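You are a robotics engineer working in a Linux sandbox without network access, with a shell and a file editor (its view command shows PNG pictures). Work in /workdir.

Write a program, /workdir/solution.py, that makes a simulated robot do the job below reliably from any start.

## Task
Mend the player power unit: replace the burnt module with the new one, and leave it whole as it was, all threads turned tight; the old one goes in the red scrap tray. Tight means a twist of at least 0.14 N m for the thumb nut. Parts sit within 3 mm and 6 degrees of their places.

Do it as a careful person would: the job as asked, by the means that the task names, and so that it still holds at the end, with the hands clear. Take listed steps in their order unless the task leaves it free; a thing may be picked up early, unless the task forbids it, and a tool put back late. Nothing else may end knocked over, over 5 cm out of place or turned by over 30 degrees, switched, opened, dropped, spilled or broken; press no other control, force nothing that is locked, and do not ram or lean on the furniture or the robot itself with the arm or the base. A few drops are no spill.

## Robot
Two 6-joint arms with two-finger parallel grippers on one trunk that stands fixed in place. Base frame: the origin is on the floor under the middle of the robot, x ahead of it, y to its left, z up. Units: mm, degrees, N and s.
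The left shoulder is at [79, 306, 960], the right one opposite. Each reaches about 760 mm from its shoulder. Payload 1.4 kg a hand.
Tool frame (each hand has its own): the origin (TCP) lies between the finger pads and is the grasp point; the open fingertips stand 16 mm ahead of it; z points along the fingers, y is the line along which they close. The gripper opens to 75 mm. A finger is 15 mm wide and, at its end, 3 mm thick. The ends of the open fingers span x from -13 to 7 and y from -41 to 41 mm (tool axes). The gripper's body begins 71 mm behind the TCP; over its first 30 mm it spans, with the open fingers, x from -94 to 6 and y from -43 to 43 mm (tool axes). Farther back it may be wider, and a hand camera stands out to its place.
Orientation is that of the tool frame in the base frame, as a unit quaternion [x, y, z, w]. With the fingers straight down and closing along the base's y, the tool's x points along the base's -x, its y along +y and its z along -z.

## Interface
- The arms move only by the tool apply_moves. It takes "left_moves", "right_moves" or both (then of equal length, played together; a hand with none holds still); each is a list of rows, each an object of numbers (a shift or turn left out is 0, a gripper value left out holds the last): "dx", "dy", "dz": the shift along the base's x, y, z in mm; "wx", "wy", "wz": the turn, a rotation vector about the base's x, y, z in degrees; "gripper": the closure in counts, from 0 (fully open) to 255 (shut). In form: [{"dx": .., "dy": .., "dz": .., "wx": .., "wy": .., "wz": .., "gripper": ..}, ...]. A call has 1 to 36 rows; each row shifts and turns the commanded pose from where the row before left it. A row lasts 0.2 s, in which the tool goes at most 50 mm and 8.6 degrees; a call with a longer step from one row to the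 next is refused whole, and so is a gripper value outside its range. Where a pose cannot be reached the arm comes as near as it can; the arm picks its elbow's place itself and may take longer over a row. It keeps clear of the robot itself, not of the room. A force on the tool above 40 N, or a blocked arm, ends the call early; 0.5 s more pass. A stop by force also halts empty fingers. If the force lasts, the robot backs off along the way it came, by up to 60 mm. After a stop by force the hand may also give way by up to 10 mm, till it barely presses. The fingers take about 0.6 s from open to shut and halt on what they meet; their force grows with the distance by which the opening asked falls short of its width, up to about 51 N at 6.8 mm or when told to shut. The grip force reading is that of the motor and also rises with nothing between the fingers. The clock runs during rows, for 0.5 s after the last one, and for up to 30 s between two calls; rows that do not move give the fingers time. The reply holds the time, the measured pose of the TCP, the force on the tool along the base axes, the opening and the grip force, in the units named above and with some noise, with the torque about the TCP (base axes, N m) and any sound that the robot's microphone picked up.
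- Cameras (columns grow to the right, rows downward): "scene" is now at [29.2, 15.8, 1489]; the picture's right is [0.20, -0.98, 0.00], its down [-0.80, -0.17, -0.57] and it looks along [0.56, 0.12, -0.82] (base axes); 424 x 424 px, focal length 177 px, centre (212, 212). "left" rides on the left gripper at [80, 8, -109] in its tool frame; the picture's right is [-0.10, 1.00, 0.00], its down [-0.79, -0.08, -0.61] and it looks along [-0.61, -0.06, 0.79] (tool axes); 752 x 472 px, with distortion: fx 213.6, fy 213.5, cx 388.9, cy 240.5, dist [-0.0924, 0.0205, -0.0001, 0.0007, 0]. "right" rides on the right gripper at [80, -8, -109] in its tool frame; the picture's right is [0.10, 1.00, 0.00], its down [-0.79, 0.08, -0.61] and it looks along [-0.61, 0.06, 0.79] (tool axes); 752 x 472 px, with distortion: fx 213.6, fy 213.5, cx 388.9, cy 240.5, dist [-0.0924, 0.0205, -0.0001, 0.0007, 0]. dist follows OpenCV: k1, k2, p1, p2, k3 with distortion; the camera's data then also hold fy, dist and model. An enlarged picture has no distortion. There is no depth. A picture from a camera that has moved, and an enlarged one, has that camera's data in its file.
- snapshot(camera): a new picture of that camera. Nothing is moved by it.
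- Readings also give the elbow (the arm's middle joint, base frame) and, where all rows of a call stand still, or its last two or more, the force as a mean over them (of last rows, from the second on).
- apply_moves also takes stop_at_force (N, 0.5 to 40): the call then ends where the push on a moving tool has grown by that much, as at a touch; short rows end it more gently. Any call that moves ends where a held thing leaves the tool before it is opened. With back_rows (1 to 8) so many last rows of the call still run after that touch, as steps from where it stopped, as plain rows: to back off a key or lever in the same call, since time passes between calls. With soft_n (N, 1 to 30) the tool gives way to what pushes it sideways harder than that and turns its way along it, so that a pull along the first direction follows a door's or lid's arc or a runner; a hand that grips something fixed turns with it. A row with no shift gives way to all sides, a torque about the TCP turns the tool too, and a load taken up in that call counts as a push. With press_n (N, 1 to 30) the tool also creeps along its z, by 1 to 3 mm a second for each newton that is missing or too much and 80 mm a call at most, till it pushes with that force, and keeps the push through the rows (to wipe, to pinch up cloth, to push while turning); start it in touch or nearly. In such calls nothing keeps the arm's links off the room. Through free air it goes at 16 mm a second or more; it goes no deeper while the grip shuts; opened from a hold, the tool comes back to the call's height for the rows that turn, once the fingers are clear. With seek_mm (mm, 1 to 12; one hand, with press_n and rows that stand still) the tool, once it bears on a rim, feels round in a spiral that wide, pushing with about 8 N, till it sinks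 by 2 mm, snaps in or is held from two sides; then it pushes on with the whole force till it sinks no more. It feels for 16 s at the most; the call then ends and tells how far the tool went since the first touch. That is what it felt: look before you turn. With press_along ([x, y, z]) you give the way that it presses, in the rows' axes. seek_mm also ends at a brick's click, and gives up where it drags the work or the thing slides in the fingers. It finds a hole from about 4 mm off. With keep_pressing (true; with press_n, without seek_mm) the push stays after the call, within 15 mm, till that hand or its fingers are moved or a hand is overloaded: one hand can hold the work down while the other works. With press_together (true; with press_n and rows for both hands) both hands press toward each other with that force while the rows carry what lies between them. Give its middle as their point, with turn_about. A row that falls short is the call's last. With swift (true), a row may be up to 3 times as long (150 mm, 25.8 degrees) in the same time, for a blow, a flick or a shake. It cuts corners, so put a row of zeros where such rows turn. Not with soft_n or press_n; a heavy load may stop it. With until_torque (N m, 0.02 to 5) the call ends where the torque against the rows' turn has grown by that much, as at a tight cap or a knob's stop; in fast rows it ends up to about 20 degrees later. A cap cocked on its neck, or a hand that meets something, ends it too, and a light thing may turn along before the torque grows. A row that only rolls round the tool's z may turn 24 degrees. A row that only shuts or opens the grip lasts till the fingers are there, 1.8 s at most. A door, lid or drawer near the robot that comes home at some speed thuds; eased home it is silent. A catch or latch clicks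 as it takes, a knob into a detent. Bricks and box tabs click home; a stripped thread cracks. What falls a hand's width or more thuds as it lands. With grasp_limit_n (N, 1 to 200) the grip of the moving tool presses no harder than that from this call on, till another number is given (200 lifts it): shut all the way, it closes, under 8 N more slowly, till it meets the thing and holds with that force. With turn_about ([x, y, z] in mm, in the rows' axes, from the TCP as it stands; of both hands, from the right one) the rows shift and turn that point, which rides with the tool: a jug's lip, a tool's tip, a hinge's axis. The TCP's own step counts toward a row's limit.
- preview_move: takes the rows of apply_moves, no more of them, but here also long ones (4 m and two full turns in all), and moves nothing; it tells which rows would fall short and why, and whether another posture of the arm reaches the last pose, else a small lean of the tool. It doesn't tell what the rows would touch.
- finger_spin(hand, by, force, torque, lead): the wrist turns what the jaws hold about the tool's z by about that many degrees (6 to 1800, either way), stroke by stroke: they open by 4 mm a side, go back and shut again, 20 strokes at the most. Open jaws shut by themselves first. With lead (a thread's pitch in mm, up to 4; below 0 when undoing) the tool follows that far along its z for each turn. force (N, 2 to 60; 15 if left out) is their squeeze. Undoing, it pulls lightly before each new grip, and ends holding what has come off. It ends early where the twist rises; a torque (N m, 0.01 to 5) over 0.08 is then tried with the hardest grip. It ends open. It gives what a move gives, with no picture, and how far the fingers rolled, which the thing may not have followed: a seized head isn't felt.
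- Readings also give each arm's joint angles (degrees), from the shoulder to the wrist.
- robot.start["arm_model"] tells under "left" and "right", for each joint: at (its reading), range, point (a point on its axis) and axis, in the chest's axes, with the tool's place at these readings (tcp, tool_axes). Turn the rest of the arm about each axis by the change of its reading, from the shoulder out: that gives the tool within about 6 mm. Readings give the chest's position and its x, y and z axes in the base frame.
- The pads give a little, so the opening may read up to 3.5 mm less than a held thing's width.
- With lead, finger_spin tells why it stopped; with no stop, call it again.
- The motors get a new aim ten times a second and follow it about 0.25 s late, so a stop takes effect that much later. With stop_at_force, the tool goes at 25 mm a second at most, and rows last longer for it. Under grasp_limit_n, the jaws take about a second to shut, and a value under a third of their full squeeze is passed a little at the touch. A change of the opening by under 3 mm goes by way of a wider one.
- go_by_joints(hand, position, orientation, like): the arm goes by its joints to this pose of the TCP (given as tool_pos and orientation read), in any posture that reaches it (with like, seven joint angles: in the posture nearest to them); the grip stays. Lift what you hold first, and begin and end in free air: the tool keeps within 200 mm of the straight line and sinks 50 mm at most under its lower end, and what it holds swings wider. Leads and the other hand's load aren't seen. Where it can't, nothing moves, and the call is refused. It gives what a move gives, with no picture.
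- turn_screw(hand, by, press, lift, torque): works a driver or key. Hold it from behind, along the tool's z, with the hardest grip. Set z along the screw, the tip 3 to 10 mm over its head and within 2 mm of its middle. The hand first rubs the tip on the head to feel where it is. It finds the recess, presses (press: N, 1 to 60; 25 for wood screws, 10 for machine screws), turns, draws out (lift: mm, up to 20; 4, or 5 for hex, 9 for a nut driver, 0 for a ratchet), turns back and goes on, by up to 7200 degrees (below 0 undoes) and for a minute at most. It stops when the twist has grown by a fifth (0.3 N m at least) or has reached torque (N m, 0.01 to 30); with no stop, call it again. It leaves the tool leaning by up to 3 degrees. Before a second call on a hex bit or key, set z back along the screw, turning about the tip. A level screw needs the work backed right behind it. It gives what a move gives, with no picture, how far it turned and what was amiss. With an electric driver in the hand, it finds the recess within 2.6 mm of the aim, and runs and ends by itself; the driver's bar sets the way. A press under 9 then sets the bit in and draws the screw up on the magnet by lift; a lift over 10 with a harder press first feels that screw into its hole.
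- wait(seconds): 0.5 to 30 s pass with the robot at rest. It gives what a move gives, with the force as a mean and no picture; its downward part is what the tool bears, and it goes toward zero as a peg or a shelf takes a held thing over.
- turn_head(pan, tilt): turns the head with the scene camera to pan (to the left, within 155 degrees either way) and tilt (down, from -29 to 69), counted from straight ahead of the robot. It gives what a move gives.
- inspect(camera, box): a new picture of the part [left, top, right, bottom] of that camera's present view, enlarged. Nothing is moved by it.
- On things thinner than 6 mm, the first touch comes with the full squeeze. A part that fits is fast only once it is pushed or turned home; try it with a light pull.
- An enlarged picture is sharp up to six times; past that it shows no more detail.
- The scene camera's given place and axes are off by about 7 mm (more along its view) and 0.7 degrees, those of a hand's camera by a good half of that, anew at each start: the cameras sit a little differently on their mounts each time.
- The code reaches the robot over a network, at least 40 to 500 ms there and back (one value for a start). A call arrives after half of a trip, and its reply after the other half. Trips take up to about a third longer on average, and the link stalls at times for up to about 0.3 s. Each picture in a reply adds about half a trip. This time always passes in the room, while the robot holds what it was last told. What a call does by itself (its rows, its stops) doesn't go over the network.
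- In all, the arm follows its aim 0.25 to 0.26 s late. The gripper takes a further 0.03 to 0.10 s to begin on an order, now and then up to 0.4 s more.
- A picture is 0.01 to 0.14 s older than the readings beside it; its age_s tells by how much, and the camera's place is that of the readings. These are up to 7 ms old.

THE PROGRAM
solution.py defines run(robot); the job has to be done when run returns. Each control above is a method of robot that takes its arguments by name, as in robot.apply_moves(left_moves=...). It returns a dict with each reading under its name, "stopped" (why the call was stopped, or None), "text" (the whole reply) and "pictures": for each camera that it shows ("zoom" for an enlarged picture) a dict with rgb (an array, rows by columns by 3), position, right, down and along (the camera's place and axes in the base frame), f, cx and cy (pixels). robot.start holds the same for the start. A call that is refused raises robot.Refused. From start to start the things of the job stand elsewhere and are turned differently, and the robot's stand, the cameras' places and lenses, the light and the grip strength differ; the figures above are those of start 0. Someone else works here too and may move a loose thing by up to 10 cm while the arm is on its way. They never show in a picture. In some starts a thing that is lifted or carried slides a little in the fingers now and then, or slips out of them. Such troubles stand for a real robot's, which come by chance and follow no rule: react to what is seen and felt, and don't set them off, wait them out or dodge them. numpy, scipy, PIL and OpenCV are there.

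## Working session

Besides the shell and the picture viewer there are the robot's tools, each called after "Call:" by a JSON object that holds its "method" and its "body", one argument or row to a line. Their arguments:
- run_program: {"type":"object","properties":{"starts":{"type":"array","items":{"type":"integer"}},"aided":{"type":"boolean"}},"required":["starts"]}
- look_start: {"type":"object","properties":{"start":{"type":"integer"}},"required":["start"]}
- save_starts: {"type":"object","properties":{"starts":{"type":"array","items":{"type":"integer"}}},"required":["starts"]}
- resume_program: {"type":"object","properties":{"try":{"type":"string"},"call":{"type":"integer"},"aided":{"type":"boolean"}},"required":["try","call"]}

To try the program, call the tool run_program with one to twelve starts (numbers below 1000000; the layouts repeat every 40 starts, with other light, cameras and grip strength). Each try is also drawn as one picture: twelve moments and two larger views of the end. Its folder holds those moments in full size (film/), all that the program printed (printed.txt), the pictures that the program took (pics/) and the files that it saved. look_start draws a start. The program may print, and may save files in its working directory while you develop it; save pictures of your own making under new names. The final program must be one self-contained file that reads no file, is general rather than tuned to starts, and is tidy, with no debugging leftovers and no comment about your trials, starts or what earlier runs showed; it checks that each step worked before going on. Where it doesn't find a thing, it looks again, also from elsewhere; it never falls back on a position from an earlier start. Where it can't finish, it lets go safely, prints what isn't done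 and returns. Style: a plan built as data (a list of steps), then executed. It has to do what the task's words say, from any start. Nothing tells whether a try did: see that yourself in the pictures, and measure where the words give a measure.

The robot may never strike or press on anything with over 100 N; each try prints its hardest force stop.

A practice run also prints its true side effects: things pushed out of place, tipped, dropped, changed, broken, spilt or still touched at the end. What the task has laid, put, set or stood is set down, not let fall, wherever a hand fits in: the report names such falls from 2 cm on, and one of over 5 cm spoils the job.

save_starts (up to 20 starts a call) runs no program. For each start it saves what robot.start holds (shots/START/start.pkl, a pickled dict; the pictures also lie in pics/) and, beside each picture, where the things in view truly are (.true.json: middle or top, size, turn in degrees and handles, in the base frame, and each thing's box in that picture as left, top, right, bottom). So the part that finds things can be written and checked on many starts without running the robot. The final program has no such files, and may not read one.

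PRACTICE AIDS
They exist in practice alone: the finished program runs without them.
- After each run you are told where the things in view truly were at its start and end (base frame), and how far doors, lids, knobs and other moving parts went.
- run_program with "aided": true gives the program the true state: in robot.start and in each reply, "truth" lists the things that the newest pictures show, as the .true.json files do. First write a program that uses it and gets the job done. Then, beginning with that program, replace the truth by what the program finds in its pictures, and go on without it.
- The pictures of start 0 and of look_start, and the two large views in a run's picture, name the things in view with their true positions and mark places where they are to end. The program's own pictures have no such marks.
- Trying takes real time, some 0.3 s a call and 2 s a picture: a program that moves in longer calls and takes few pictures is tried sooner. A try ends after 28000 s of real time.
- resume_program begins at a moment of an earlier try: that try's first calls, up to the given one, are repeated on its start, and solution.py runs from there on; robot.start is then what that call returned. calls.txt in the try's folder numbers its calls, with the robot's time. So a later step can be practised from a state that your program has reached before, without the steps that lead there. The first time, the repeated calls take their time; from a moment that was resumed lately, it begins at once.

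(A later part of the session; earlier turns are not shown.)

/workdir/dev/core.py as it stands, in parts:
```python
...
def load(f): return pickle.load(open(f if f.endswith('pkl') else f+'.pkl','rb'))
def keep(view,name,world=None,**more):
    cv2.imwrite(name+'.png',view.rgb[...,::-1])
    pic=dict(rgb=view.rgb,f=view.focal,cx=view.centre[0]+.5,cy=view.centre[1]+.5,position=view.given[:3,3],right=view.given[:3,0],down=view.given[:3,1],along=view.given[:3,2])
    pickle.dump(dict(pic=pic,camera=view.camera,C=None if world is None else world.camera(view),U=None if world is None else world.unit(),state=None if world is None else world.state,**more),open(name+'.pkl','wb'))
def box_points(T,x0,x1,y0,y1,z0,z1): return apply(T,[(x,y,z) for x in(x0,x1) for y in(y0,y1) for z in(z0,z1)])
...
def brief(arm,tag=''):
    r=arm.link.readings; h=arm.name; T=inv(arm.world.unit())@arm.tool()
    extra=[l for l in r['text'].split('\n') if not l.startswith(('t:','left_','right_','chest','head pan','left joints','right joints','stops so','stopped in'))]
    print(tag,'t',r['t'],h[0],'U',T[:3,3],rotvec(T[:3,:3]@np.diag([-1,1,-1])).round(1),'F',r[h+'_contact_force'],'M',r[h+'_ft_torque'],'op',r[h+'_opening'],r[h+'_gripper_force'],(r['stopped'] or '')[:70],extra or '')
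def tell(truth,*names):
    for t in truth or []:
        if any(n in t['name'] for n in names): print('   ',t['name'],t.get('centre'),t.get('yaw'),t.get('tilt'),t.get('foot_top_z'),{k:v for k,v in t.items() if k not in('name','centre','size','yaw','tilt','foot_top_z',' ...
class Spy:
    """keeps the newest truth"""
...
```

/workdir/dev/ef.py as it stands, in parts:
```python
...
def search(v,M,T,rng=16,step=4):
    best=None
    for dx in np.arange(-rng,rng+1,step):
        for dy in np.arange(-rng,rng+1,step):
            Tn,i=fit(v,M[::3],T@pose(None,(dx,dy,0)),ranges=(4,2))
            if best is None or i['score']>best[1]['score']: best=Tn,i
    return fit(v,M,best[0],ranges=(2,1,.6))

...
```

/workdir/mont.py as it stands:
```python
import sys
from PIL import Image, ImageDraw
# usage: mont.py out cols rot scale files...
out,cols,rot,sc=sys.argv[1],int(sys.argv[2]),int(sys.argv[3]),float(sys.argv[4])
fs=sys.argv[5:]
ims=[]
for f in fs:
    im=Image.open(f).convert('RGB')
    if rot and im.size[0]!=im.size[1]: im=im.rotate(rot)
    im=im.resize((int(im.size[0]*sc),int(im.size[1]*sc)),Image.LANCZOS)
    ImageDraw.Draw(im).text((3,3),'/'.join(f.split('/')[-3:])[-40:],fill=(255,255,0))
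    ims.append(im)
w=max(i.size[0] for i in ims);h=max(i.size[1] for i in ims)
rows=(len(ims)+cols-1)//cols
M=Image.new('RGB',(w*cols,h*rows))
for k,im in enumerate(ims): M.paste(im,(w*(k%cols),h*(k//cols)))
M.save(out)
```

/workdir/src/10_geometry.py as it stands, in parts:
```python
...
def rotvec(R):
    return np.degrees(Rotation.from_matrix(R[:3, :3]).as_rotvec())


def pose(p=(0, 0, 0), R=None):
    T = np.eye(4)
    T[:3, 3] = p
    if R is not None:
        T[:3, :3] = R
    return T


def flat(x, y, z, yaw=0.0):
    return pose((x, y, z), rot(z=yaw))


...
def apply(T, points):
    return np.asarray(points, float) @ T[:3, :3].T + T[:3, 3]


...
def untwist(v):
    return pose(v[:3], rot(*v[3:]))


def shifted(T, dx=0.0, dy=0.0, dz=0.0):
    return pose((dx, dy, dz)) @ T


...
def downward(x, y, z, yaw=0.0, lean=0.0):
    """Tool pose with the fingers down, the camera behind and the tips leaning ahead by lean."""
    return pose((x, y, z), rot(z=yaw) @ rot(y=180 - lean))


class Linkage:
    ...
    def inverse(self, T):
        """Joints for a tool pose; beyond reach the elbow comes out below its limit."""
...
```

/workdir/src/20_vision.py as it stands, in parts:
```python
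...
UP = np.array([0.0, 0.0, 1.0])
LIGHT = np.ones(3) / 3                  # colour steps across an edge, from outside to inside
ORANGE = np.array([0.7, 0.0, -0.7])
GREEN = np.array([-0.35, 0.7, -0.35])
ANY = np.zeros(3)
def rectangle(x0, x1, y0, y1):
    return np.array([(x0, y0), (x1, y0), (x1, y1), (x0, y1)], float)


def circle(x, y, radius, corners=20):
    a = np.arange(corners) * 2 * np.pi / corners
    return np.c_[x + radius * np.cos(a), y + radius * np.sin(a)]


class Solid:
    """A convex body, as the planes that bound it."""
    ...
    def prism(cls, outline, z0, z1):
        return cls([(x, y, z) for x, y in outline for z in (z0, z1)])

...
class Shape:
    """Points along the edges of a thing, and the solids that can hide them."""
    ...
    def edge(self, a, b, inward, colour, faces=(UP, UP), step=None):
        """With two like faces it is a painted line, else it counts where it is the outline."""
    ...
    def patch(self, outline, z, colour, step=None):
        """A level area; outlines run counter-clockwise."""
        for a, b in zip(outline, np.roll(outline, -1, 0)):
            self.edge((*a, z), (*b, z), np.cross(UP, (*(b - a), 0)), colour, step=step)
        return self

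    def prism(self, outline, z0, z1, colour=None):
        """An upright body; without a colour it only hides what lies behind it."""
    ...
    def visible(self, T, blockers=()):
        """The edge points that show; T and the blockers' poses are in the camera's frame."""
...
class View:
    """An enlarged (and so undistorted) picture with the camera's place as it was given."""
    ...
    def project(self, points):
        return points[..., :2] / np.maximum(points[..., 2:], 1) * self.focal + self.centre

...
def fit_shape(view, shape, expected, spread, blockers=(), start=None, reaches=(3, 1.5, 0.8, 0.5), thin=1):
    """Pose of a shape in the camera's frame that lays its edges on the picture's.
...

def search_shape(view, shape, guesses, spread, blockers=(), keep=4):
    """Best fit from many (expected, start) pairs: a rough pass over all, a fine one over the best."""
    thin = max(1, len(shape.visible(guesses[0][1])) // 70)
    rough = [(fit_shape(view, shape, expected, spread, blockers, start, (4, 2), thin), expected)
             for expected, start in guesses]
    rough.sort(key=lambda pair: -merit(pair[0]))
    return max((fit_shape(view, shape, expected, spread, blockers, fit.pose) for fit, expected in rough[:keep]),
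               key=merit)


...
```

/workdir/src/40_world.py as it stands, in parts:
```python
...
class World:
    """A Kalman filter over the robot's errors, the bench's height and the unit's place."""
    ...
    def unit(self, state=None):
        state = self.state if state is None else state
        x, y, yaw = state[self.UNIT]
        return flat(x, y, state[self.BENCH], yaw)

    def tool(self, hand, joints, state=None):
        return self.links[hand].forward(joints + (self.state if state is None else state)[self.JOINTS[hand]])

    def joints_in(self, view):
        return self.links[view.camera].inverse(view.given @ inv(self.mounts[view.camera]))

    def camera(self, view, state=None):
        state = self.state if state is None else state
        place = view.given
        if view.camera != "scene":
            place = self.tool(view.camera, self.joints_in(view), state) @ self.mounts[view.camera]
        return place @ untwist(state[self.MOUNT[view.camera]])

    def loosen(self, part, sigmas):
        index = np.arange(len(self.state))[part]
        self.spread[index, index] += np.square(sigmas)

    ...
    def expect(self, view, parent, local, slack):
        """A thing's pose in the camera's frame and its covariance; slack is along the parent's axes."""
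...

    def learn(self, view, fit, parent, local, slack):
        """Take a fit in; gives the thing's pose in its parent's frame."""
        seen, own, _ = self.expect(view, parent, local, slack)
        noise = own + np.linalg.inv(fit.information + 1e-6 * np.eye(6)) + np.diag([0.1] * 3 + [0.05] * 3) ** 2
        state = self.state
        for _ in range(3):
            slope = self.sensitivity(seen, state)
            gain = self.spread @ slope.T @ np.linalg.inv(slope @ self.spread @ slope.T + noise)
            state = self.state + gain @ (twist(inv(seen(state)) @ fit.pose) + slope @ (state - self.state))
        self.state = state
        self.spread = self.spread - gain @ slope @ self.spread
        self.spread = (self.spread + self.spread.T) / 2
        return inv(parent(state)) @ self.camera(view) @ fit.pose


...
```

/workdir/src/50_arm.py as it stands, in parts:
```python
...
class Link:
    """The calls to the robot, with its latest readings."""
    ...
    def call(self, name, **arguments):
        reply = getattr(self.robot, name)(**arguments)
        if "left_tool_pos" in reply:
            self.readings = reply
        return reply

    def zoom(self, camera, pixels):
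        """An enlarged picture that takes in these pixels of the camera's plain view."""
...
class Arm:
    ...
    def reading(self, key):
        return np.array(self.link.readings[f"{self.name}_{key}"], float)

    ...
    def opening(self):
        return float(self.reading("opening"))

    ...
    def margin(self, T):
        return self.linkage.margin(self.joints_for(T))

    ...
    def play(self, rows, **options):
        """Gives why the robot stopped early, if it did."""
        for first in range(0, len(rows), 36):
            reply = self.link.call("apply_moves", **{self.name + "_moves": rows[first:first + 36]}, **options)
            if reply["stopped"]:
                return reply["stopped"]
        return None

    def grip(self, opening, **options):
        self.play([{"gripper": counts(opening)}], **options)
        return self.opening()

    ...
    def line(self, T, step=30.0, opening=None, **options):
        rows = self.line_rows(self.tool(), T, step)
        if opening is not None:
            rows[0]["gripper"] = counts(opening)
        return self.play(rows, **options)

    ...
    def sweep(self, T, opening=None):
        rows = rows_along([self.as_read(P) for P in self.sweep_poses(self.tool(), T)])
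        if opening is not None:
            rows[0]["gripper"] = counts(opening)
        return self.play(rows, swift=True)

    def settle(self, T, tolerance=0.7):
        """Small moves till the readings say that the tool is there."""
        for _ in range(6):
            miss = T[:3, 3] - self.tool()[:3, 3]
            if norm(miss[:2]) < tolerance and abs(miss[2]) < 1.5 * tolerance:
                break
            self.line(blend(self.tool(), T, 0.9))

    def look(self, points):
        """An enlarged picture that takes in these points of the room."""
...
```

View /workdir/v.png

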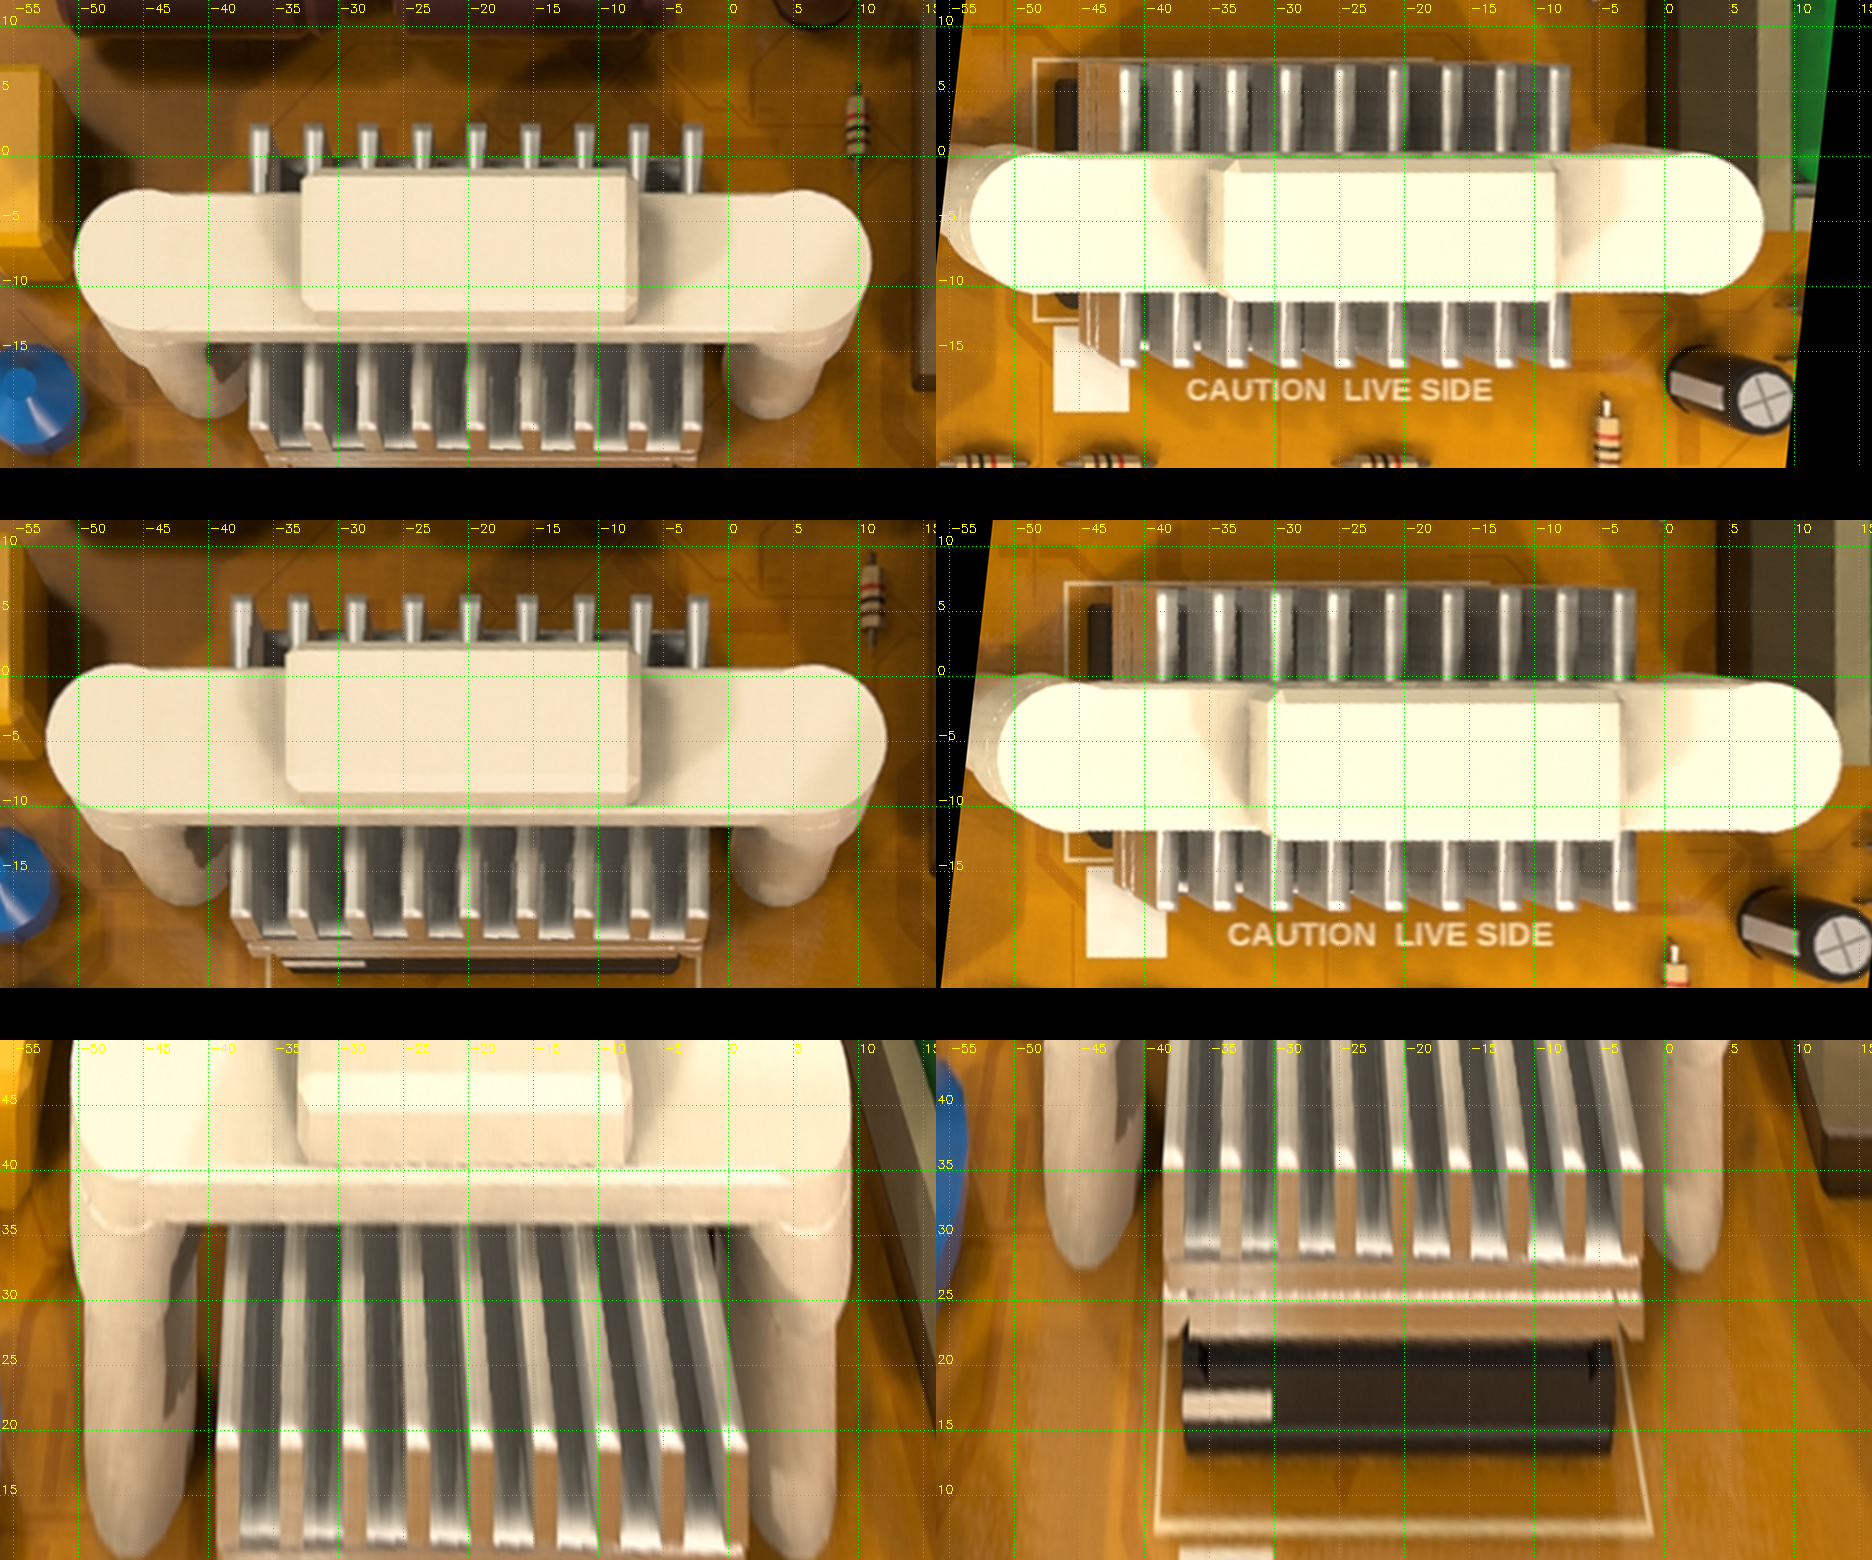

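```bash
cd /workdir/src && cat > 30_things.py <<'EOF'


# ---------------------------------------------------------------- the things of the job
# Each thing's frame lies under its middle, x along its length; the cover's is that of the unit.

BENCH_HEIGHT = 750.0
STUDS = (-78.0, 78.0)
SOCKET = (-20.0, -6.0)


def fingers_shape(opening):
    """The outline of both fingertips as the hand's camera sees it, in the tool's frame."""
    shape, facing = Shape(1.5), np.array([0.6, 0, -0.8])
    outline = np.array([(-24.1, 0, -8), (-4.9, 0, 15.4), (6.3, 0, 16), (7, 2.5, 16), (6.6, 7.8, -10.8), (7.3, 11.8, -22)])
    for side in (1, -1):
        corners = (outline + (0, opening / 2, 0)) * (1, side, 1)
        for a, b, step in zip(corners, corners[1:], (1.5, 1.5, 0.5, 1.5, 1.5)):
            shape.edge(a, b, (0, side, -1), ANY, (facing, facing), step)
    return shape


def finger_solids(opening):
    tip = [(-5, 0, 16), (7, 0, 16), (-5, 3, 16), (7, 3, 16)]
    knee = [(-27, 0, -11), (7, 0, -11), (-27, 8, -11), (7, 8, -11)]
    root = [(-85, 0, -71), (7, 0, -71), (-85, 30, -71), (7, 30, -71)]
    return [Solid((np.array(corners) + (0, opening / 2, 0)) * (1, side, 1))
            for side in (1, -1) for corners in (tip + knee, knee + root)]


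def cover_shape():
    shape = Shape().patch(rectangle(-88, 88, -49, 49), 52, LIGHT)
    for side in (1, -1):
        for x in range(-60, 61, 8):
            shape.patch(rectangle(x - 1.5, x + 1.5, 30 * side - 11, 30 * side + 11), 52, -LIGHT, step=7)
        shape.patch(side * np.array([(-56, -9.2), (-34, -9.2), (-45, 9.5)]), 52, -LIGHT, step=1.5)
    return shape.prism(rectangle(-22, 22, -6, 6), 52, 70)


def case_shape():
    board = 10.1
    shape = Shape().patch(rectangle(-67.8, 67.8, -36.7, 36.7), board, ORANGE)
    shape.patch(rectangle(-37.4, -30, -27.4, -19.1), board, -ORANGE, step=1.5)
    shape.patch(rectangle(22.3, 40, -4.1, 19.8), 28.4, GREEN)
    for *sides, top in ((19.4, 43.5, -8.2, 24.4, 28.35), (44.3, 63.2, -33.3, -28.3, 16.7), (-66.3, -55.4, -33.2, -21.2, 20)):
        shape.prism(rectangle(*sides), board, top, -ORANGE)
    for x, y, top, radius in ((10.1, 29.3, 20.9, 4.15), (54.3, 24.2, 25.1, 5.1), (56.4, 10.1, 26, 5.6),
                              (54.3, -4, 22.2, 4.8), (24.15, -24.1, 21, 3.4)):
        shape.prism(circle(x, y, radius, 12), board, top - 0.6, -ORANGE).patch(circle(x, y, 0.74 * radius, 10), top, LIGHT)
    for outline, top in ((rectangle(-66, -59, 3, 18), 21.6), (circle(-63, -8, 4.5, 8), 17.6), (rectangle(-58, 2, 23, 35), 21.6)):
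        shape.prism(outline, board, top)
    for side in (1, -1):
        shape.prism(circle(78 * side, 0, 5, 6), 5, 50.5, ORANGE).prism(circle(78 * side, 0, 2.5, 8), 50.5, 61)
        shape.prism(circle(SOCKET[0] + 26 * side, SOCKET[1], 4.7, 8), board, 38)
        shape.prism(rectangle(-88, 88, 45.4 * side - 0.9, 45.4 * side + 0.9), 3, 11.1)
        shape.edge((-88, 46.3 * side, 11.1), (88, 46.3 * side, 11.1), (0, -side, -1), ANY, ((0, side, 0), UP), 4)
        shape.edge((88 * side, -45, 5), (88 * side, 45, 5), (-side, 0, -1), ANY, ((side, 0, 0), UP), 4)
    return shape
EOF
python3 - <<'EOF'
import re
p='/workdir/src/20_vision.py'; s=open(p).read()
i=s.index('def search_shape')
s=s[:i]+'''def start_poses(shape, expected, spread, most=120):
    """Poses on a grid across the line of sight that covers the spread, and the grid's step."""
    middle = shape.edges[:, 0].mean(0)
    across = expected[:2, :3] @ np.c_[np.eye(3), np.radians(np.cross(np.eye(3), middle)).T]
    sideways = across @ spread @ across.T
    step = max(4.0, np.sqrt(np.pi * 9 * np.sqrt(np.linalg.det(sideways)) / most))
    grid = np.mgrid[-15:16, -15:16].reshape(2, -1).T * step
    grid = grid[((grid @ np.linalg.inv(sideways)) * grid).sum(1) <= 9]
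    return [expected @ untwist(spread @ across.T @ np.linalg.solve(sideways, shift)) for shift in grid], step


def search_shape(view, shape, expected, spread, blockers=()):
    """The best fit within the spread: a rough pass from many starts, a fine one over the best."""
    starts, step = start_poses(shape, expected, spread)
    if len(starts) > 3:
        thin = max(1, len(shape.visible(expected)) // 70)
        rough = [fit_shape(view, shape, expected, spread, blockers, T, (step, 2), thin) for T in starts]
        starts = [fit.pose for fit in sorted(rough, key=merit)[-4:]]
    return max((fit_shape(view, shape, expected, spread, blockers, T) for T in starts), key=merit)


def merit(fit):
    return fit.score * fit.count / (fit.count + 10)
'''
open(p,'w').write(s)
p='/workdir/src/40_world.py'; s=open(p).read()
s=s.replace('''    def learn(self''','''    def search(self, view, shape, parent, local, slack, blockers=()):
        """blockers: solids with their poses in the room."""
        seen, _, spread = self.expect(view, parent, local, slack)
        back = inv(self.camera(view))
        return search_shape(view, shape, seen(self.state), spread, [(solid, back @ T) for solid, T in blockers])

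    def learn(self''')
open(p,'w').write(s)
EOF
cd /workdir; cat > dev/ex.py <<'EOF'
"""exploration on the new core"""
from core import *
Z6=np.zeros(6); I4=np.eye(4)
STACK=[Solid.prism(rectangle(-39,-1,-19,7),10,38),Solid.prism(rectangle(-52,12,-12,0),30,42),Solid.prism(rectangle(-34,-6,-12,0),30,48)]
class Ex:
    def __init__(s,robot,start,state=None):
        first=robot.start; s.r=Spy(robot); s.r.start=load(f'/workdir/shots/{start}/start.pkl'); s.link=Link(s.r); s.link.readings=first
        s.w=World(s.r.start); s.L,s.R=Arm(s.link,s.w,'left'),Arm(s.link,s.w,'right'); s.shape=case_shape(); s.stack=list(STACK)
        if state: s.w.state,s.w.spread,s.w.last_joints=load(state)
    def store(s,f): pickle.dump((s.w.state,s.w.spread,s.w.last_joints),open(f,'wb')); print('stored after',s.r.calls,'calls')
    def at(s,p,yaw=0,lean=0): return s.w.unit()@downward(*p,yaw,lean)
    def fix(s,arm,name,box=(-80,80,-45,45,10,30),more=()):
        w=s.w; v=arm.look(box_points(w.unit(),*box)); before=inv(w.unit())@arm.tool()
        bl=[(x,a.tool()) for a in (s.L,s.R) for x in finger_solids(a.opening())]+[(x,w.unit()) for x in s.stack]+list(more)
        f=w.search(v,s.shape,w.unit,I4,Z6,bl)
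        if f.score<.6: w.loosen(World.UNIT,(8,8,5)); f=w.search(v,s.shape,w.unit,I4,Z6,bl)
        if f.score>.5: w.learn(v,f,w.unit,I4,Z6)
        after=inv(w.unit())@arm.tool(); print(name,'score %.2f'%f.score,f.count,'innov',after[:3,3]-before[:3,3],rotvec(after@inv(before)))
        keep(v,name,w,truth=s.r.truth,tool=arm.tool(),op=arm.opening()); return v
    def fingers(s,arm,name):
        w=s.w; v=arm.look(box_points(arm.tool(),0,8,-40,40,-25,20)); par=lambda x:w.tool(arm.name,w.joints_in(v),x)
        f=w.search(v,fingers_shape(arm.opening()),par,I4,Z6); w.learn(v,f,par,I4,Z6); print(name,'fingers %.2f'%f.score,w.state[World.MOUNT[arm.name]]); keep(v,name,w)
    def shot(s,arm,name,p,half):
        v=arm.look(box_points(pose(p),-half,half,-half,half,-half/2,half/2)); keep(v,name,s.w,truth=s.r.truth,tool=arm.tool(),op=arm.opening())
    def scene(s,name,p,half):
        pic=s.link.call('snapshot',camera='scene')['pictures']['scene']; v=View(pic,'scene')
        keep(s.link.zoom('scene',v.project(apply(inv(v.given),box_points(pose(p),-half,half,-half,half,0,0)))),name,s.w,truth=s.r.truth)
def rel(arm,d=(0,0,0),w=(0,0,0),n=1,**k):
    return arm.play([dict(zip(('dx','dy','dz','wx','wy','wz'),map(float,np.r_[d,w]/n)))]*n,**k)
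EOF
cat > dev/t15.py <<'EOF'
from ex import *
w=World(load('/workdir/shots/27/start.pkl')); w.state[World.UNIT]=450.8,294.3,-69.3; U=w.unit()
L=w.links['right']
for p in [(31,8,28.4),(10,-28,10),(-10,-45,11)]:
  P=apply(U,p); hd=np.degrees(np.arctan2(P[1]+300,P[0]-60))
  for lean in (40,50,55,60,65,70):
    out=[]
    for roll in (-110,-90,-60,0,60,90,110):
        T=downward(*P,hd,lean)@flat(0,0,-16,roll); q=L.inverse(T); out.append(L.margin(q))
    print(p,round(hd),lean,np.array(out).round())
EOF
cd dev; python3 t15.py
```

```text
(31, 8, 28.4) 54 40 [  1. -12. -23. -36. -23. -12.   1.]
(31, 8, 28.4) 54 50 [11.  9.  4. -4.  4.  9. 11.]
(31, 8, 28.4) 54 55 [11. 12.  9.  5.  9. 13. 10.]
(31, 8, 28.4) 54 60 [10. 15. 13. 10. 13. 15. 10.]
(31, 8, 28.4) 54 65 [10. 17. 16. 14. 16. 17. 10.]
(31, 8, 28.4) 54 70 [10. 18. 17. 17. 17. 18. 10.]
(10, -28, 10) 57 40 [  8.   3. -11. -22. -11.   3.   8.]
(10, -28, 10) 57 50 [11. 13. 10.  6. 10. 14. 11.]
(10, -28, 10) 57 55 [11. 16. 14. 11. 14. 17. 11.]
(10, -28, 10) 57 60 [10. 19. 17. 15. 17. 19. 10.]
(10, -28, 10) 57 65 [10. 20. 19. 18. 19. 20. 10.]
(10, -28, 10) 57 70 [10. 21. 20. 20. 20. 21. 10.]
(-10, -45, 11) 60 40 [  8.   4.  -8. -21.  -7.   4.   8.]
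(-10, -45, 11) 60 50 [11. 14. 10.  6. 10. 14. 11.]
(-10, -45, 11) 60 55 [11. 17. 14. 11. 14. 17. 11.]
(-10, -45, 11) 60 60 [10. 19. 17. 15. 17. 19. 10.]
(-10, -45, 11) 60 65 [10. 20. 19. 18. 19. 20. 10.]
(-10, -45, 11) 60 70 [10. 21. 21. 20. 21. 21. 10.]
```

```bash
cd /workdir; cat > solution.py <<'EOF'
import sys; sys.path.insert(0,'/workdir/dev')
from ex import *
def run(robot):
    e=Ex(robot,27); w,L,R=e.w,e.L,e.R
    w.state[World.UNIT]=450.8,294.3,-69.3; w.spread[30:34,30:34]=np.diag([2,2,1,1])**2
    x,P=load('/workdir/dev/s013.pkl'); w.state[:6]=x[:6]*[-1,1,1,1,-1,-1]; w.state[12:15]=(3.1,.2,3.9)
    L.sweep(e.at((0,-5,105),90),opening=40); e.fingers(L,'fl'); e.fix(L,'a'); 
    L.sweep(e.at((-20,-6,100),0),opening=24); e.fix(L,'b')
    L.sweep(downward(300,430,900,10))
    P=apply(w.unit(),(31,8,28.4)); hd=np.degrees(np.arctan2(P[1]+300,P[0]-60))
    H=lambda dz: downward(*(apply(w.unit(),(31,8,28.4+dz))),hd,55)@flat(0,0,-16,-90)
    R.sweep(shifted(H(140),-60,-80)); R.sweep(shifted(H(70),-20,-30),opening=40); e.fingers(R,'fr'); e.fix(R,'c')
    R.line(H(30),opening=0); e.fix(R,'d'); R.line(H(8)); R.settle(H(8)); e.fix(R,'e'); brief(R)
    e.scene('s1',P,150)
    L.sweep(e.at((-20,-6,110),0),opening=24); brief(L); L.line(e.at((-20,-6,75),0)); e.fix(L,'f'); brief(L)
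    L.line(e.at((-20,-6,56),0)); L.settle(e.at((-20,-6,56),0)); e.fix(L,'g'); brief(L); e.scene('s2',P,150)
    e.store('/workdir/dev/s016.pkl')
EOF
```

```text
(no output)
```

Call:
{"method": "resume_program", "body": {
  "try": "runs/013_start27",
  "call": 170,
  "aided": true
}}

```text
start 27: the program ran to its end; ended at 292 s after 32 calls; force stops 0; side effects: pu case is still touched; picture: runs/016_start27/film.png
truly, at the start (base frame, mm): power unit case middle [451.0, 294.0, 780.0], turned -70.0 degrees; vented cover middle [451.0, 294.0, 793.0], turned -70.0 degrees; new module middle [464.0, 141.0, 757.0], turned 73.0 degrees; thumb nut middle [424.0, 367.0, 809.0], turned -70.0 degrees; thumb nut middle [477.0, 221.0, 809.0], turned -70.0 degrees; red scrap tray top [397.0, -35.0, 754.0], turned 7.0 degrees; scrap tray middle [397.0, -35.0, 760.0], turned 7.0 degrees; parts pad middle [515.0, -55.0, 754.0], turned -90.0 degrees; power unit leaflet middle [420.0, -326.0, 883.0], turned -92.0 degrees
truly, at the end (base frame, mm): power unit case middle [451.0, 294.0, 780.0], turned -69.0 degrees; heat sink middle [438.0, 310.0, 781.0], turned -69.0 degrees; vented cover middle [417.0, 490.0, 777.0], turned -30.0 degrees; new module middle [464.0, 141.0, 757.0], turned 73.0 degrees; heat sink clamp middle [438.0, 310.0, 789.0], turned -69.0 degrees; thumb nut middle [328.0, 370.0, 757.0], turned -8.0 degrees; thumb nut middle [333.0, 289.0, 757.0], turned 11.0 degrees; player front panel middle [722.0, 172.0, 789.0], turned -5.0 degrees; large cross screwdriver middle [674.0, 126.0, 795.0], turned -178.0 degrees; scrap tray middle [397.0, -35.0, 760.0], turned 7.0 degrees; steel rule middle [761.0, 278.0, 751.0], turned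 -172.0 degrees; parts pad middle [515.0, -55.0, 754.0], turned -90.0 degrees; player top cover middle [737.0, 80.0, 765.0], turned -95.0 degrees; tweezers leg middle [764.0, 409.0, 755.0], turned to -0.0 degrees (shut 0.0, open 4.0); steel tweezers middle [753.0, 408.0, 751.0], turned -173.0 degrees; red test probe middle [796.0, 354.0, 755.0], turned -155.0 degrees
truly, parts that move: tweezers leg turns from 0 (shut) to 4 (open) degrees: -0 at the start, -0 to -0 on the way, -0 at the end
fl fingers 0.90 [ 2.9  -1.1   5.69  0.03  0.02  0.11]
a score 0.83 636 innov [-3.85 -2.02  1.32] [-0.2   0.01  0.24]
b score 0.77 515 innov [ 1.14 -0.68  0.78] [ 0.01 -0.06  0.1 ]
fr fingers 0.91 [-0.26  1.93 -2.24 -0.09  0.02  0.06]
c score 0.57 465 innov [-7.92 -4.47  6.44] [1.51 0.25 1.98]
d score 0.67 445 innov [ 2.63  0.27 -0.3 ] [ 0.04 -0.06 -0.2 ]
e score 0.68 351 innov [ 2.    1.27 -0.41] [-0.11 -0.03 -0.18]
 t 281.4 r U [40.5  -1.2  44.18] [ -20.9   68.7 -132.1] F [0.2, 1.1, 0.0] M [-0.05, 0.03, -0.02] op 0.2 44.4  
 t 283.5 l U [-21.05  -8.82 112.14] [ 0.1 -0.1  0.5] F [-0.4, 0.3, 0.4] M [0.02, 0.01, 0.02] op 23.9 0.1  
f score 0.89 342 innov [-2.51  4.71 -0.15] [-0.    0.   -0.29]
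 t 284.4 l U [-21.37   0.95  77.44] [ 0.5 -0.3 -0.5] F [0.6, -1.1, -0.3] M [0.02, -0.01, -0.04] op 23.9 0.1  
g score 0.45 304 innov [0. 0. 0.] [0. 0. 0.]
 t 290.3 l U [-15.59  -1.88  60.46] [ 0.6 -1.2  0.2] F [1.2, 3.3, 31.5] M [-2.76, 0.04, -0.07] op 24.0 0.1  
stored after 32 calls
```

```bash
cd /workdir; python3 mont.py v.png 3 180 0.85 $(for n in fr c d e f g s1 s2; do echo runs/016_start27/$n.png; done) runs/016_start27/film/11*.png
```

```text
(no output)
```

View /workdir/v.png

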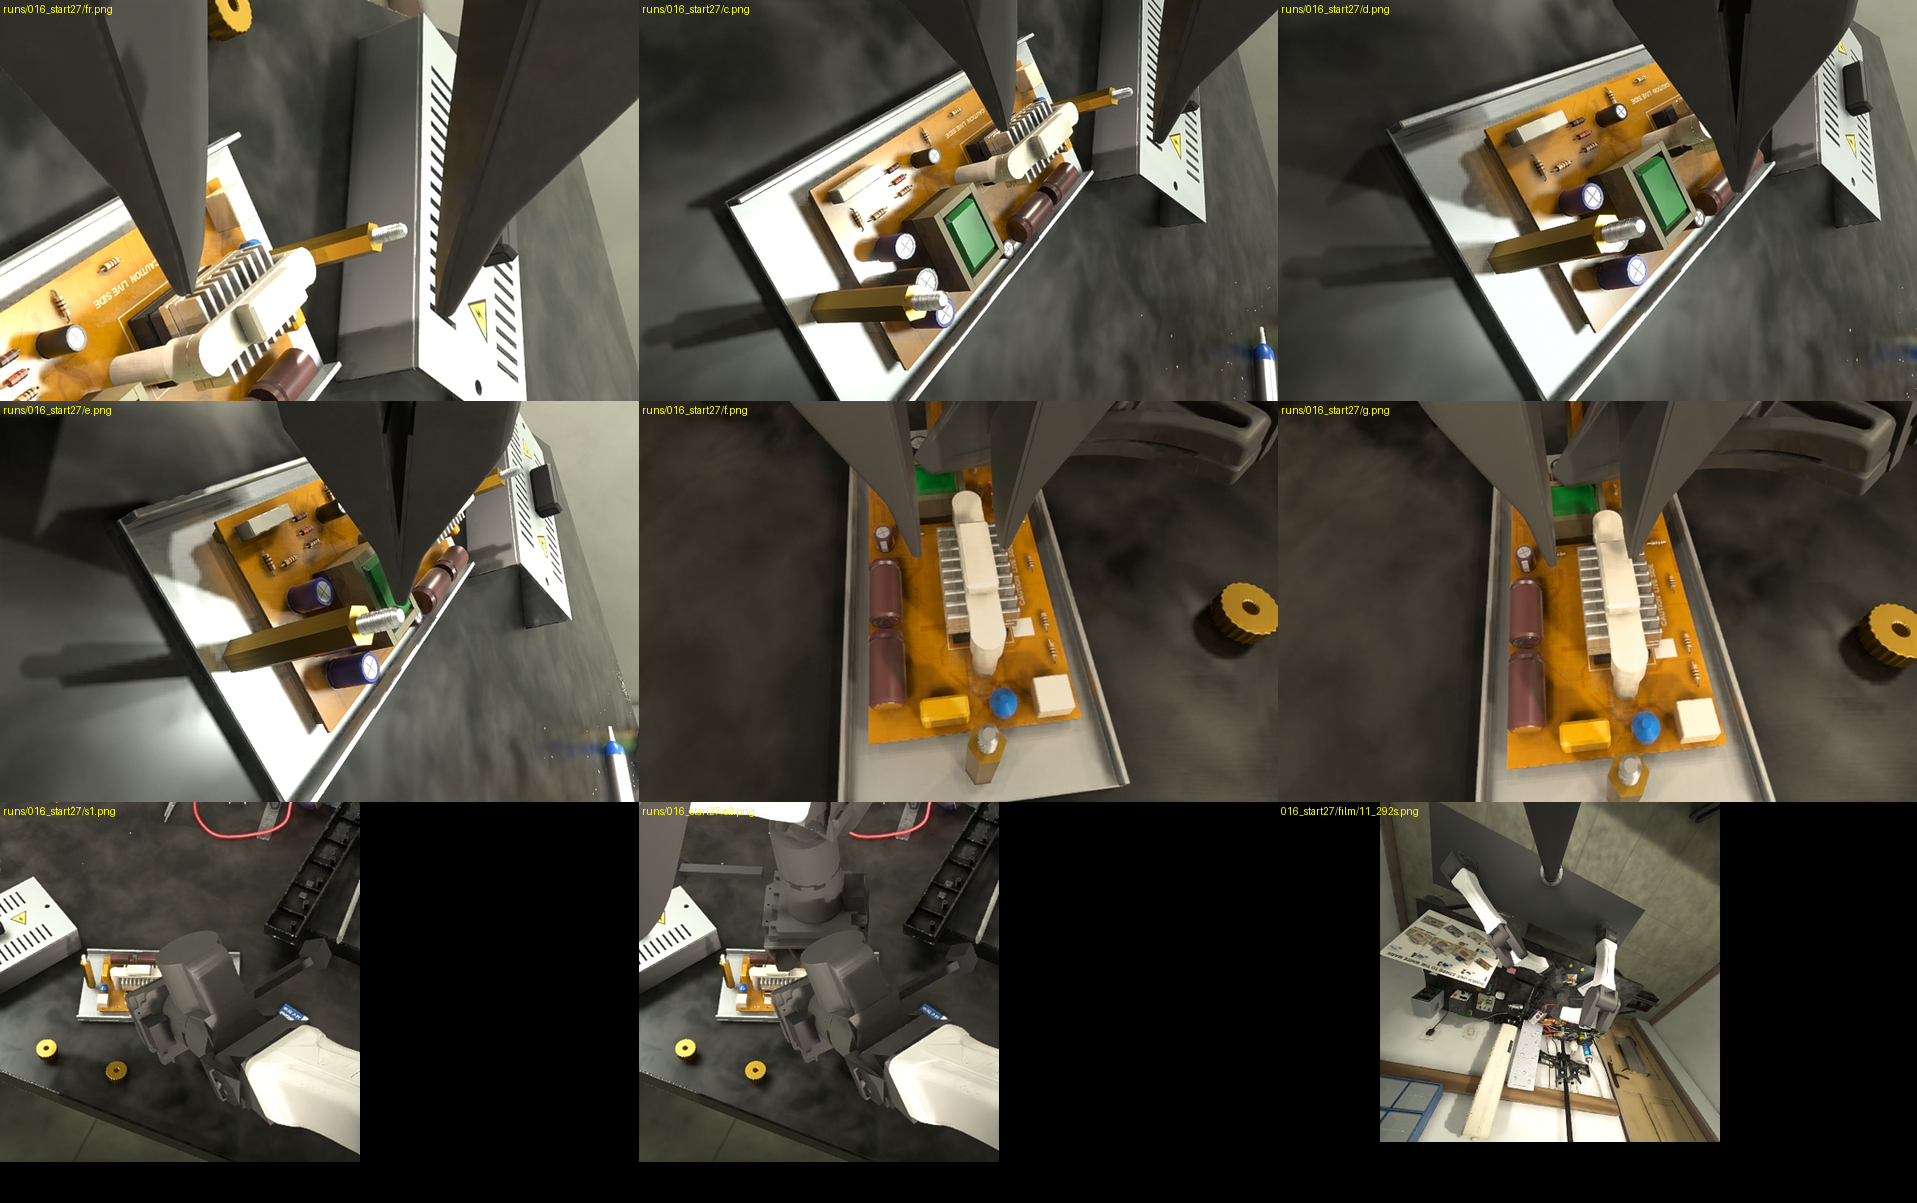

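```bash
cd /workdir; sed -i 's/if f.score<.6: w.loosen/if f.score<.45: w.loosen/; s/if f.score>.5: w.learn/if f.score>.45: w.learn/' dev/ex.py; cat > solution.py <<'EOF'
import sys; sys.path.insert(0,'/workdir/dev')
from ex import *
def run(robot):
    e=Ex(robot,27); w,L,R=e.w,e.L,e.R
    w.state[World.UNIT]=450.8,294.3,-69.3; w.spread[30:34,30:34]=np.diag([2,2,1,1])**2
    x,P=load('/workdir/dev/s013.pkl'); w.state[:6]=x[:6]*[-1,1,1,1,-1,-1]; w.state[12:15]=(3.1,.2,3.9)
    L.sweep(e.at((0,-5,105),90),opening=40); e.fingers(L,'fl'); e.fix(L,'a'); 
    L.sweep(downward(300,430,900,10))
    P=apply(w.unit(),(31,8,28.4)); hd=np.degrees(np.arctan2(P[1]+300,P[0]-60))
    H=lambda dz: downward(*(apply(w.unit(),(31,8,28.4+dz))),hd,62)@flat(0,0,-16,-90)
    R.sweep(shifted(H(140),-60,-80)); R.sweep(shifted(H(70),-20,-30),opening=40); e.fingers(R,'fr'); e.fix(R,'c')
    R.line(H(30),opening=1); e.fix(R,'d'); R.line(H(6)); R.settle(H(6),1); brief(R)
    R.play([{'dx':0}]*10,press_n=15,press_along=[0,0,-1],keep_pressing=True); brief(R,'press')
    G=lambda dz: e.at((-20,-6,43.5+dz),0,25)@flat(0,0,-12)
    L.sweep(G(60),opening=24); brief(L); L.line(G(20)); e.fix(L,'f'); brief(L)
    L.line(G(0),10); L.settle(G(0)); e.fix(L,'g'); L.settle(G(0)); brief(L); brief(R); e.scene('s2',P,150)
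    e.store('/workdir/dev/s017.pkl')
    L.grip(5); brief(L)
    for i in range(12):
        rel(L,(0,0,3),n=2); brief(L); print('      R',R.reading('contact_force'),R.reading('tool_pos'))
    e.shot(L,'h',L.tool()[:3,3]-(0,0,20),40); tell(e.r.truth,'case','sink')
EOF
```

```text
(no output)
```

Call:
{"method": "resume_program", "body": {
  "try": "runs/013_start27",
  "call": 170,
  "aided": true
}}

```text
start 27: the program ran to its end; ended at 308 s after 51 calls; force stops 0; side effects: pu case is still touched; pu clamp is still touched; picture: runs/017_start27/film.png
truly, at the start (base frame, mm): power unit case middle [451.0, 294.0, 780.0], turned -70.0 degrees; vented cover middle [451.0, 294.0, 793.0], turned -70.0 degrees; new module middle [464.0, 141.0, 757.0], turned 73.0 degrees; thumb nut middle [424.0, 367.0, 809.0], turned -70.0 degrees; thumb nut middle [477.0, 221.0, 809.0], turned -70.0 degrees; red scrap tray top [397.0, -35.0, 754.0], turned 7.0 degrees; scrap tray middle [397.0, -35.0, 760.0], turned 7.0 degrees; parts pad middle [515.0, -55.0, 754.0], turned -90.0 degrees; power unit leaflet middle [420.0, -326.0, 883.0], turned -92.0 degrees
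truly, at the end (base frame, mm): power unit case middle [454.0, 298.0, 780.0], turned -69.0 degrees; heat sink middle [441.0, 315.0, 781.0], turned -69.0 degrees; vented cover middle [417.0, 490.0, 777.0], turned -30.0 degrees; new module middle [464.0, 141.0, 757.0], turned 73.0 degrees; heat sink clamp middle [432.0, 321.0, 811.0], turned -68.0 degrees; thumb nut middle [328.0, 370.0, 757.0], turned -8.0 degrees; thumb nut middle [333.0, 289.0, 757.0], turned 11.0 degrees; burnt module middle [441.0, 315.0, 771.0], turned -69.0 degrees; player front panel middle [722.0, 172.0, 789.0], turned -5.0 degrees; large cross screwdriver middle [674.0, 126.0, 795.0], turned -178.0 degrees; scrap tray middle [397.0, -35.0, 760.0], turned 7.0 degrees; tweezers leg middle [764.0, 409.0, 755.0], turned to -0.0 degrees (shut 0.0, open 4.0); steel tweezers middle [753.0, 408.0, 751.0], turned -173.0 degrees; player top cover middle [737.0, 80.0, 765.0], turned -95.0 degrees; parts pad middle [515.0, -55.0, 754.0], turned -90.0 degrees; red test probe middle [796.0, 354.0, 755.0], turned -155.0 degrees
truly, parts that move: tweezers leg turns from 0 (shut) to 4 (open) degrees: -0 at the start, -0 to -0 on the way, -0 at the end
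5 -0.07] [-0.03 -0.04 -0.19]
 t 294.8 l U [-26.05  -5.1   54.52] [  0.1 -25.    0.2] F [0.4, -1.9, 3.3] M [0.01, -0.03, 0.0] op 23.6 0.0  
 t 294.8 r U [25.8  14.5  34.88] [ -25.8   87.4 -123.1] F [-1.8, -3.6, 5.1] M [0.06, -0.01, 0.1] op 0.2 44.2  
stored after 37 calls
 t 296.1 l U [-26.85  -5.97  55.09] [ -0.2 -24.8   0.5] F [0.4, -0.5, 1.9] M [-0.14, -0.01, -0.11] op 10.2 43.7  
 t 297.1 l U [-26.81  -5.87  55.19] [ -0.2 -24.8   0.5] F [2.4, -0.9, 0.8] M [-0.14, -0.04, -0.09] op 10.2 43.3  
      R [-1.  -0.2  4.2] [480.  272.1 777. ]
 t 298.2 l U [-26.81  -5.87  55.29] [ -0.2 -24.8   0.5] F [0.7, -0.8, -0.5] M [-0.16, -0.02, -0.09] op 10.2 43.5  
      R [-0.2 -1.2  4. ] [479.9 272.2 777. ]
 t 299.1 l U [-26.8   -6.1   55.38] [ -0.2 -24.8   0.5] F [1.3, -1.3, -1.3] M [-0.13, -0.03, -0.07] op 10.2 43.6  
      R [-0.5 -0.2  4.1] [479.9 272.2 777. ]
 t 300.1 l U [-26.91  -6.38  55.46] [ -0.3 -24.8   0.5] F [1.3, -1.3, -3.2] M [-0.13, -0.03, -0.05] op 10.2 43.2  
      R [ 0.1 -0.5  4.9] [479.9 272.3 777. ]
 t 301.0 l U [-27.1   -6.3   58.03] [ -0.2 -24.7   0.5] F [1.0, -1.1, -0.6] M [-0.03, -0.02, -0.04] op 10.2 43.5  ['heard: pop']
      R [ 0.7 -0.4  3.9] [479.9 272.3 777. ]
 t 302.0 l U [-27.72  -7.01  61.75] [ -0.4 -24.5   0.5] F [0.9, -1.3, -0.1] M [-0.09, -0.05, -0.04] op 10.2 42.9  
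      R [-0.3 -0.4  4.9] [479.9 272.3 776.9]
 t 302.9 l U [-30.87 -10.15  64.35] [ -1.2 -23.5   0.8] F [-0.4, 0.2, -0.3] M [0.02, -0.03, 0.01] op 10.2 42.8  
      R [-1.6 -0.4  4.3] [479.9 272.4 776.9]
 t 303.9 l U [-33.09 -11.86  65.39] [ -1.5 -23.2   1.1] F [0.8, 0.4, 0.0] M [-0.02, -0.01, -0.03] op 10.2 42.9  
      R [-0.5 -0.9  4.9] [479.9 272.4 776.9]
 t 304.8 l U [-33.95 -11.83  69.73] [ -1.4 -22.9   1. ] F [0.7, 0.1, -0.3] M [-0.03, -0.02, 0.03] op 10.2 43.1  
      R [-0.8 -1.1  4.9] [479.9 272.4 776.9]
 t 305.8 l U [-33.61 -11.53  72.19] [ -1.3 -23.    0.9] F [0.9, 0.5, -1.3] M [0.03, 0.01, -0.02] op 10.2 43.2  
      R [-1.1 -1.4  4.1] [479.9 272.4 776.9]
 t 306.7 l U [-34.05 -11.56  74.55] [ -1.4 -22.9   1. ] F [0.7, -0.9, 0.4] M [-0.01, 0.02, -0.01] op 10.1 42.7  
      R [-0.1 -1.8  4.7] [479.9 272.4 776.9]
 t 307.8 l U [-34.16 -11.29  77.5 ] [ -1.4 -22.9   1. ] F [-0.6, 0.2, -0.3] M [-0.01, -0.02, -0.04] op 10.1 42.8  
      R [-1.  -1.5  4.5] [480.  272.5 776.8]
    power unit case [454.0, 298.0, 780.0] -69.0 0 [750.0, 811.0] 
    heat sink [441.0, 315.0, 781.0] -69.0 0 [775.0, 788.0] 
    heat sink clamp [432.0, 321.0, 811.0] -68.0 2 [801.0, 822.0]
```

```bash
cd /workdir; head -14 runs/017_start27/printed.txt; tail -32 runs/017_start27/calls.txt | head -20 | tr '\n' ';'; python3 mont.py v.png 3 180 0.85 $(for n in d f g s2 h; do echo runs/017_start27/$n.png; done)
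```

```text
fl fingers 0.90 [ 2.89 -1.1   5.67  0.03  0.03  0.12]
a score 0.82 636 innov [-3.79 -2.07  1.21] [-0.18 -0.02  0.25]
fr fingers 0.97 [-0.64  1.52 -1.98 -0.16  0.14  0.22]
c score 0.55 413 innov [-7.37 -5.96  8.83] [ 1.6  -0.54  1.41]
d score 0.62 405 innov [ 3.94  0.91 -1.94] [-0.26 -0.21 -0.3 ]
 t 278.3 r U [39.15 -4.41 40.02] [ -23.    77.2 -128.6] F [0.3, 0.1, 0.4] M [0.03, -0.03, 0.02] op 0.2 44.1  
press t 280.8 r U [27.06 10.43 36.65] [ -25.5   84.7 -124.3] F [-1.6, -2.9, 2.7] M [0.05, 0.0, 0.07] op 0.2 44.9  
 t 283.0 l U [-27.07  -9.41 116.86] [ -0.7 -24.4   0.1] F [-1.5, -0.7, -0.1] M [0.02, 0.0, 0.0] op 23.9 0.2  
f score 0.86 316 innov [ 2.55 -4.81  1.33] [-0.11 -0.07 -0.65]
 t 283.9 l U [-22.48  -7.75  77.86] [  0.2 -25.1  -0.9] F [-0.4, 0.6, 0.1] M [0.03, 0.02, 0.02] op 23.9 0.1  
g score 0.77 274 innov [ 1.64 -0.95 -0.07] [-0.03 -0.04 -0.19]
 t 294.8 l U [-26.05  -5.1   54.52] [  0.1 -25.    0.2] F [0.4, -1.9, 3.3] M [0.01, -0.03, 0.0] op 23.6 0.0  
 t 294.8 r U [25.8  14.5  34.88] [ -25.8   87.4 -123.1] F [-1.8, -3.6, 5.1] M [0.06, -0.01, 0.1] op 0.2 44.2  
stored after 37 calls
190 283.9 s apply_moves;191 284.0 s inspect;192 285.6 s apply_moves;193 286.3 s apply_moves;194 287.1 s apply_moves;195 287.9 s apply_moves;196 288.6 s apply_moves;197 289.4 s apply_moves;198 290.1 s apply_moves;199 290.1 s inspect;200 291.0 s apply_moves;201 291.8 s apply_moves;202 292.6 s apply_moves;203 293.3 s apply_moves;204 294.1 s apply_moves;205 294.8 s apply_moves;206 294.9 s snapshot;207 294.9 s inspect;208 296.1 s apply_moves;209 297.1 s apply_moves;
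```

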